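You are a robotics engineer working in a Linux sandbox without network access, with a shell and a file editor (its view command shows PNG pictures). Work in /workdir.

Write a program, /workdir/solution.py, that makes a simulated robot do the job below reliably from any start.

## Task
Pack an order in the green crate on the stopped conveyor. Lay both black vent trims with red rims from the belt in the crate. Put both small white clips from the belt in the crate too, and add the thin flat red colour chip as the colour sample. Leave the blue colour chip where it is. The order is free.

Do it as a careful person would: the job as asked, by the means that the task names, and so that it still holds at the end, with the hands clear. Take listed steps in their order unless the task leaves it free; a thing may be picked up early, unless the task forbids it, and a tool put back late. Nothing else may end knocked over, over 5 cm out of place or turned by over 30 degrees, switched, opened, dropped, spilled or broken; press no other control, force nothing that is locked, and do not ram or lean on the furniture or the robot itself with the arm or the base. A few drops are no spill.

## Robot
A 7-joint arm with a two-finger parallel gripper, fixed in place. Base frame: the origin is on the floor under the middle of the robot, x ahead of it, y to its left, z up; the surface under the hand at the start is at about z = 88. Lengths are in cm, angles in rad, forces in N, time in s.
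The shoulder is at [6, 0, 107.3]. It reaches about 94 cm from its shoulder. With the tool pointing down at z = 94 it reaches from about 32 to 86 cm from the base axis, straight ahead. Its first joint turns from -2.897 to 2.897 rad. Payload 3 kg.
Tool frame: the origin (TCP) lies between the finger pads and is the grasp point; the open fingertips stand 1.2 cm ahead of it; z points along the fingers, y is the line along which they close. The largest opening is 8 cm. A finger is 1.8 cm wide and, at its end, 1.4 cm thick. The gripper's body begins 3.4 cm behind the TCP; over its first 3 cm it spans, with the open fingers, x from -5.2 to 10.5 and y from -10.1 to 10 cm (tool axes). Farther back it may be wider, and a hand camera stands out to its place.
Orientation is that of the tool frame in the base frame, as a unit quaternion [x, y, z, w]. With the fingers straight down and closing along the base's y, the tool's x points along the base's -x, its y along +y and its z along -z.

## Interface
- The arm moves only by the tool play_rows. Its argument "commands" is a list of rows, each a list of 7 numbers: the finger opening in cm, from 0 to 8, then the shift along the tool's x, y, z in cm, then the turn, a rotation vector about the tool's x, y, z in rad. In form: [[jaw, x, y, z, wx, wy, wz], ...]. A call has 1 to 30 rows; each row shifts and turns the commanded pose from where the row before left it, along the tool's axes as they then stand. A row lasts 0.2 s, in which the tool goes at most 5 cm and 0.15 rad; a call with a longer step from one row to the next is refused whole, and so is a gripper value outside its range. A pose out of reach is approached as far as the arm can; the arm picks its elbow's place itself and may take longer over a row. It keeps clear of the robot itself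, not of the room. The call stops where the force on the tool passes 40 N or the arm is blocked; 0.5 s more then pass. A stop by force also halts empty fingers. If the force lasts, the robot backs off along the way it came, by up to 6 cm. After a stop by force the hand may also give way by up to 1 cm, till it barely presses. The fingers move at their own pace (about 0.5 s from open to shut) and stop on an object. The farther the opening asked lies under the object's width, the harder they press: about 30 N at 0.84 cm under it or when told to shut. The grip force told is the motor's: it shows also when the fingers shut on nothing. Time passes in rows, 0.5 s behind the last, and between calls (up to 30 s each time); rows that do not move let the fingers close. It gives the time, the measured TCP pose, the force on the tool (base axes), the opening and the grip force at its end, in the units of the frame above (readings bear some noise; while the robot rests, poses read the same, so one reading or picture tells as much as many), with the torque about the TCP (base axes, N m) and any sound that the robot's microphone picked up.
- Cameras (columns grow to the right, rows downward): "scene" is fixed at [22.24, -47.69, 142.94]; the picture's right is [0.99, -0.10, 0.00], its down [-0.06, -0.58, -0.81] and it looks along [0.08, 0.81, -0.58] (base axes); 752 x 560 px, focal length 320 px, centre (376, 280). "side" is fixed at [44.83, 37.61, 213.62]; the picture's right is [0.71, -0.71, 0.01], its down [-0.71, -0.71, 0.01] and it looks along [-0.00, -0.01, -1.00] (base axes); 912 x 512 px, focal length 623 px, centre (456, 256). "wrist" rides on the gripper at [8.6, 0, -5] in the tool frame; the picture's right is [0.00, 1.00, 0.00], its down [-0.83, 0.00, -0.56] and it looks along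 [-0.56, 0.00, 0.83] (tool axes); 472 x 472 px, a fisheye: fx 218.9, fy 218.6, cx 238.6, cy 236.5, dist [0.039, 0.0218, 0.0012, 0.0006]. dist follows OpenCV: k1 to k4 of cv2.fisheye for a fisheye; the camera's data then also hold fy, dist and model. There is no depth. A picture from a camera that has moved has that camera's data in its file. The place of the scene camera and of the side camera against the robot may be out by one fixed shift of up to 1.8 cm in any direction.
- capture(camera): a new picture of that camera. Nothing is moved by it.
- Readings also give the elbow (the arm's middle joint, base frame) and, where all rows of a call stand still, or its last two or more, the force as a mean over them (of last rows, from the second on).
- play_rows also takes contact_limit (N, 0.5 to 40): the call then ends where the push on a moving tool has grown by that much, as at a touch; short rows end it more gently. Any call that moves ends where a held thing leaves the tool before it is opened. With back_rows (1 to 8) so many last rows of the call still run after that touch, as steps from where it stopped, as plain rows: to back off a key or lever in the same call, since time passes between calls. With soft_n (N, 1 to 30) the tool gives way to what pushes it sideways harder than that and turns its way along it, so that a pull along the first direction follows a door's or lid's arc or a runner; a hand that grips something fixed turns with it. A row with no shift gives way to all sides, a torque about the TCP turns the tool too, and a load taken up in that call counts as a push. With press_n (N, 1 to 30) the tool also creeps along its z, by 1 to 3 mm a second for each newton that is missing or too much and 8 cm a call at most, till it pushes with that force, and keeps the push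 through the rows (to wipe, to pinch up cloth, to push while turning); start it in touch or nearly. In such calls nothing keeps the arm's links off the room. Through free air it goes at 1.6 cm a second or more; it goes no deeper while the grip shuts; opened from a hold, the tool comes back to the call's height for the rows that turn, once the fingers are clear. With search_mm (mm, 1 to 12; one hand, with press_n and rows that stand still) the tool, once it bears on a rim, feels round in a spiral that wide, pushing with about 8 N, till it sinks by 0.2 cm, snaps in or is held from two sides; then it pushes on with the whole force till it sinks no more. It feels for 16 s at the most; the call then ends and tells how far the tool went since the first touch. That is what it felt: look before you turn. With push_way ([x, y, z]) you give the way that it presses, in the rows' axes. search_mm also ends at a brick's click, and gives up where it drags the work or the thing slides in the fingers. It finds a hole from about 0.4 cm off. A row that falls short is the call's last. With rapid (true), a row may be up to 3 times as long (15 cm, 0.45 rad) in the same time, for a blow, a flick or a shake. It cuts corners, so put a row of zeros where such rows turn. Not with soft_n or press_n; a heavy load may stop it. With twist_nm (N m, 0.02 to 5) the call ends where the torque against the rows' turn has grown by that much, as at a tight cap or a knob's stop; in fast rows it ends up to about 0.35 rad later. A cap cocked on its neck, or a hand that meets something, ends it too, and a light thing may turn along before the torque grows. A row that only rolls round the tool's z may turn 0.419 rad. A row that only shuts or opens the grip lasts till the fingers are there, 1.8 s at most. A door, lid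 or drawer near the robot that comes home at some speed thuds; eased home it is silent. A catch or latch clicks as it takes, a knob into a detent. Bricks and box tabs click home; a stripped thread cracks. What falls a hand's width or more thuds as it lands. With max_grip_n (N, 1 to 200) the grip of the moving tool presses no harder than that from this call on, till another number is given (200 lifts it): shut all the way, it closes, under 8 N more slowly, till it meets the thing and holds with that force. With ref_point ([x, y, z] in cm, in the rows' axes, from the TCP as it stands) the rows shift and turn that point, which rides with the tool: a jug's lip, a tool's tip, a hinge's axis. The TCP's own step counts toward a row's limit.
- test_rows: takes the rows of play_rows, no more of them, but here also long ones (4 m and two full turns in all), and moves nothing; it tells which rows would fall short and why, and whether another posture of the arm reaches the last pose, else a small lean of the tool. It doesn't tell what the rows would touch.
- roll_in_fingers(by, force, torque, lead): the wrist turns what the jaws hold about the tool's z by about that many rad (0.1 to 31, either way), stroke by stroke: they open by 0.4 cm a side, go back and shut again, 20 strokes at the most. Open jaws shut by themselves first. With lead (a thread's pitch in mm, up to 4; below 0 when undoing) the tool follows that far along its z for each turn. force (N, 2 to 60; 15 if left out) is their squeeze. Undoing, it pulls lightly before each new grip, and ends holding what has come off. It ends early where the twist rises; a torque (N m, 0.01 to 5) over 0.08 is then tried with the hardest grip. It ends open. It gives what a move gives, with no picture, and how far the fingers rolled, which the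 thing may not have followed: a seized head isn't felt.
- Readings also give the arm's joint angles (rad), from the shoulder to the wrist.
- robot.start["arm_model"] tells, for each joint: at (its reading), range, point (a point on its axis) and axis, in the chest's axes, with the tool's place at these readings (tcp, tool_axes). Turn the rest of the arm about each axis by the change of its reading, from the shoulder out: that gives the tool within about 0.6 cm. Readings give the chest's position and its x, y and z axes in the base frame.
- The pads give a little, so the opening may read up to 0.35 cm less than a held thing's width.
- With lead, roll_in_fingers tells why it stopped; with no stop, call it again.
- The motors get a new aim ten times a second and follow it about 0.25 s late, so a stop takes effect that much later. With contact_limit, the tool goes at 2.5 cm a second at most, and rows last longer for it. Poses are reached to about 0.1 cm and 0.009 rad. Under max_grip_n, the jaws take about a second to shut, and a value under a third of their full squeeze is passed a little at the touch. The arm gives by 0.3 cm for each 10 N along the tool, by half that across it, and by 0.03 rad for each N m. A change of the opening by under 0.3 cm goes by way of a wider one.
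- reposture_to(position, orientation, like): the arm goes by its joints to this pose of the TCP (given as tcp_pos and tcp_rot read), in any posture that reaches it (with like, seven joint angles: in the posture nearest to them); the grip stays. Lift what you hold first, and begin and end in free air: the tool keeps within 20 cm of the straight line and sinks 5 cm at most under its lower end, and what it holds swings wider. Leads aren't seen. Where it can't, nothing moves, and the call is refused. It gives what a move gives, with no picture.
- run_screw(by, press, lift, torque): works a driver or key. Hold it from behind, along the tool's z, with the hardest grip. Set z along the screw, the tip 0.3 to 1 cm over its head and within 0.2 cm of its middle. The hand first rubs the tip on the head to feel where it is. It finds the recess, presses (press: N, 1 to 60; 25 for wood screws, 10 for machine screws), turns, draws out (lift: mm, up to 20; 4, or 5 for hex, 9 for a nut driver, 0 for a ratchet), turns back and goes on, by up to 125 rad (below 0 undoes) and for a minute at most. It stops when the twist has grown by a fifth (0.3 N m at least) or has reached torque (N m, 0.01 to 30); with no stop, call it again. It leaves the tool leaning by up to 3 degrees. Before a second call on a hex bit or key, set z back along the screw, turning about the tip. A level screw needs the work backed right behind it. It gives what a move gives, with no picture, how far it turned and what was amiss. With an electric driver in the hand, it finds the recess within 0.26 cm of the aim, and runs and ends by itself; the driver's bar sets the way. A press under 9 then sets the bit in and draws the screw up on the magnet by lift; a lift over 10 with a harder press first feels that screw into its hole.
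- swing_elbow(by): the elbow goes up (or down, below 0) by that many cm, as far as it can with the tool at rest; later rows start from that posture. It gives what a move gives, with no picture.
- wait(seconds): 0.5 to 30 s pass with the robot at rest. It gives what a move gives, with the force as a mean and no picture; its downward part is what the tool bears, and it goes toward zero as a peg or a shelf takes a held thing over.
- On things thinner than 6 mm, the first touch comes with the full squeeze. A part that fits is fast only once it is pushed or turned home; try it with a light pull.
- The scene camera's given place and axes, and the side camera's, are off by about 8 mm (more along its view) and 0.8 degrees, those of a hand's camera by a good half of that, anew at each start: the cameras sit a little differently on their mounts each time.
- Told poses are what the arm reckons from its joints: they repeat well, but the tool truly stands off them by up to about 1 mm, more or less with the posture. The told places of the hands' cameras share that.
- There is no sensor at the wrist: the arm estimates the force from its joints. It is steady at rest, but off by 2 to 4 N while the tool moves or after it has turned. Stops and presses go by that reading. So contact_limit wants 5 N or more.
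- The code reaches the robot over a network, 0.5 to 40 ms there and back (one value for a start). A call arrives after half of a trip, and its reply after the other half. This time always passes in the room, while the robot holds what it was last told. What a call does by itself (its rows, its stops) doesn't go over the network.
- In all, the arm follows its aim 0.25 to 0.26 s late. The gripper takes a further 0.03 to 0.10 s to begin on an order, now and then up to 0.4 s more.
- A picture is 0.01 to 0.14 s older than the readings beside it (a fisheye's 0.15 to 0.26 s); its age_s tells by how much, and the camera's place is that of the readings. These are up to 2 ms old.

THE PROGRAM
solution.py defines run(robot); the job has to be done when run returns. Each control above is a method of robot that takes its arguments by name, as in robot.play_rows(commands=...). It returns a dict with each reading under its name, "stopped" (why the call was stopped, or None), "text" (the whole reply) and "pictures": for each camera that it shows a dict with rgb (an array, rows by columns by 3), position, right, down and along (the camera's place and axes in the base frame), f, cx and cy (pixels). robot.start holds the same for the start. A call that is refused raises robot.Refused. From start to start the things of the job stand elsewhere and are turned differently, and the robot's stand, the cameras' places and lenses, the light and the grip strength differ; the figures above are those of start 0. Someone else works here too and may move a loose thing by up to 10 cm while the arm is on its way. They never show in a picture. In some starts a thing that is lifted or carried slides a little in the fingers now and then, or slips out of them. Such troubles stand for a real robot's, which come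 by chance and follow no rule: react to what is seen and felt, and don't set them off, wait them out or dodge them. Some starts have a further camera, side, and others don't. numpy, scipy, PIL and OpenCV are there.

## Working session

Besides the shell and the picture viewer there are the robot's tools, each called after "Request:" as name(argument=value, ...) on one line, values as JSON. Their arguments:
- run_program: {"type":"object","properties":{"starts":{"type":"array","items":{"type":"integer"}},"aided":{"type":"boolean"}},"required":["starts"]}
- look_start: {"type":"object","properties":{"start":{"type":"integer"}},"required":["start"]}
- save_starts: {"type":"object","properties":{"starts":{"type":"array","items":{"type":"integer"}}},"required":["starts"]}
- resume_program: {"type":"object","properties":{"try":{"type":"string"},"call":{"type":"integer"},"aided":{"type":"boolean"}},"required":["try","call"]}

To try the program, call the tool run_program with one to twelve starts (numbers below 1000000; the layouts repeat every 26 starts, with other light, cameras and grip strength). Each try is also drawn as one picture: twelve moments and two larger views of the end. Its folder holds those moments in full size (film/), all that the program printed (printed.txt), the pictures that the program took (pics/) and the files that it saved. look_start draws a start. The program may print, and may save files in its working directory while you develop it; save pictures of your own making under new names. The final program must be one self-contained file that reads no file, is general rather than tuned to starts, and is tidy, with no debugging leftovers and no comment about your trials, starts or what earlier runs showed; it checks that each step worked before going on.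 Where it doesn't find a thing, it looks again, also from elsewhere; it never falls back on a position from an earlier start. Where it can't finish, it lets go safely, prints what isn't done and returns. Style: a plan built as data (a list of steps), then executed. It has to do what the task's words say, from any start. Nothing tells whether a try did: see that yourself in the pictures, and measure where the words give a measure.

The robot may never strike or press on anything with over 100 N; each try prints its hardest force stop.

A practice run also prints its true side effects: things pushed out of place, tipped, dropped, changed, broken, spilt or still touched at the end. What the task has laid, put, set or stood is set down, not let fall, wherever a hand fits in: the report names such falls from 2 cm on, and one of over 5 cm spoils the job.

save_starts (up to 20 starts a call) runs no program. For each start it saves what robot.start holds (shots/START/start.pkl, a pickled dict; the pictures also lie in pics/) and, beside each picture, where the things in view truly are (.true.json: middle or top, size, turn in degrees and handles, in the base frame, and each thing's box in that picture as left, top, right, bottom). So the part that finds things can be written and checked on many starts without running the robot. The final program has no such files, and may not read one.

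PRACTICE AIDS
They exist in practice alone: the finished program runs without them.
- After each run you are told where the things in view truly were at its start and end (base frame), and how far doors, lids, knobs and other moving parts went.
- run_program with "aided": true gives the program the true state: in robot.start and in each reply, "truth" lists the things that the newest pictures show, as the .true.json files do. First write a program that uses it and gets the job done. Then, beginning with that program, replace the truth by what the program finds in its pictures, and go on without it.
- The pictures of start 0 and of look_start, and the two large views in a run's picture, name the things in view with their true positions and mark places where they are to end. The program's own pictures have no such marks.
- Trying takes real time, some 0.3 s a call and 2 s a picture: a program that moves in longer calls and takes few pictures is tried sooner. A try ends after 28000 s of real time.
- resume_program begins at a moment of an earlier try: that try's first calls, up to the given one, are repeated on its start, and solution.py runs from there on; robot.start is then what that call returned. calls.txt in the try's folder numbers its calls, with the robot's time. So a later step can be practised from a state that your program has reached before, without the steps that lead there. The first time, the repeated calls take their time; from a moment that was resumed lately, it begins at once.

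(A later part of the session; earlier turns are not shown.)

View /tmp/ends.png

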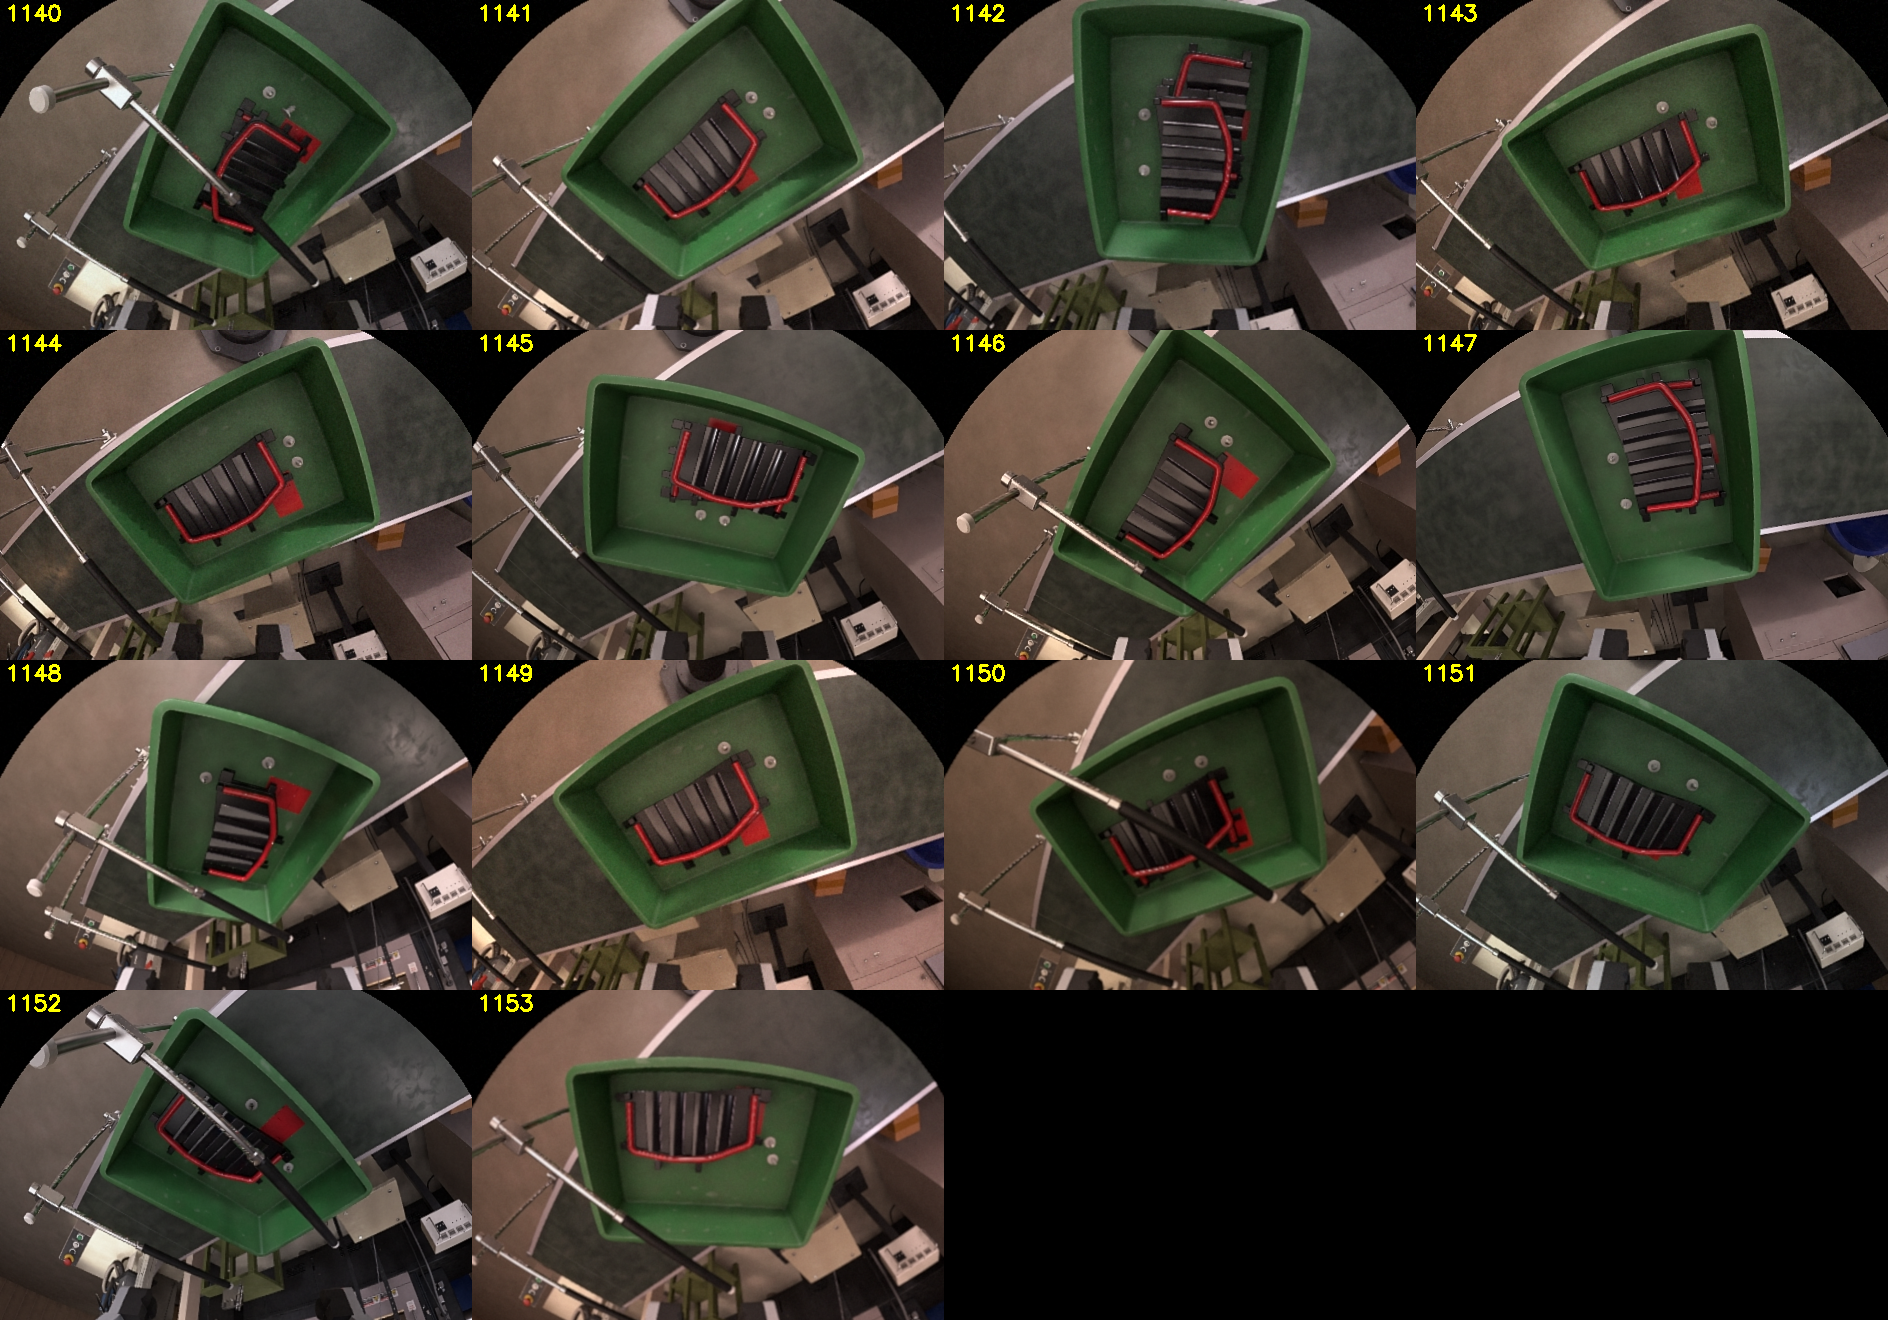

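```bash
cd /workdir && cat dev/t_ends.py; ls; ls runs 2>/dev/null | tail; grep -n -i -E "debug|open\(|pickle|truth|imwrite|\.save\(" solution.py | head
```

```text
import sys,glob,cv2,numpy as np
imgs=[]
for d in sorted(sum([glob.glob(f'/workdir/runs/{p}_start*') for p in sys.argv[1:]],[])):
    p=sorted(glob.glob(d+'/pics/*_wrist.png'))[-1]
    im=cv2.imread(p)[:330].copy(); cv2.putText(im,d[-4:],(5,20),0,0.7,(0,255,255),2); imgs.append(im)
while len(imgs)%4: imgs.append(imgs[0]*0)
cv2.imwrite('/tmp/ends.png',np.vstack([np.hstack(imgs[i:i+4]) for i in range(0,len(imgs),4)]))
dev
pics
runs
shots
solution.py
start0
041_start1144
041_start1145
041_start1146
041_start1147
041_start1148
041_start1149
041_start1150
041_start1151
042_start1152
042_start1153
```

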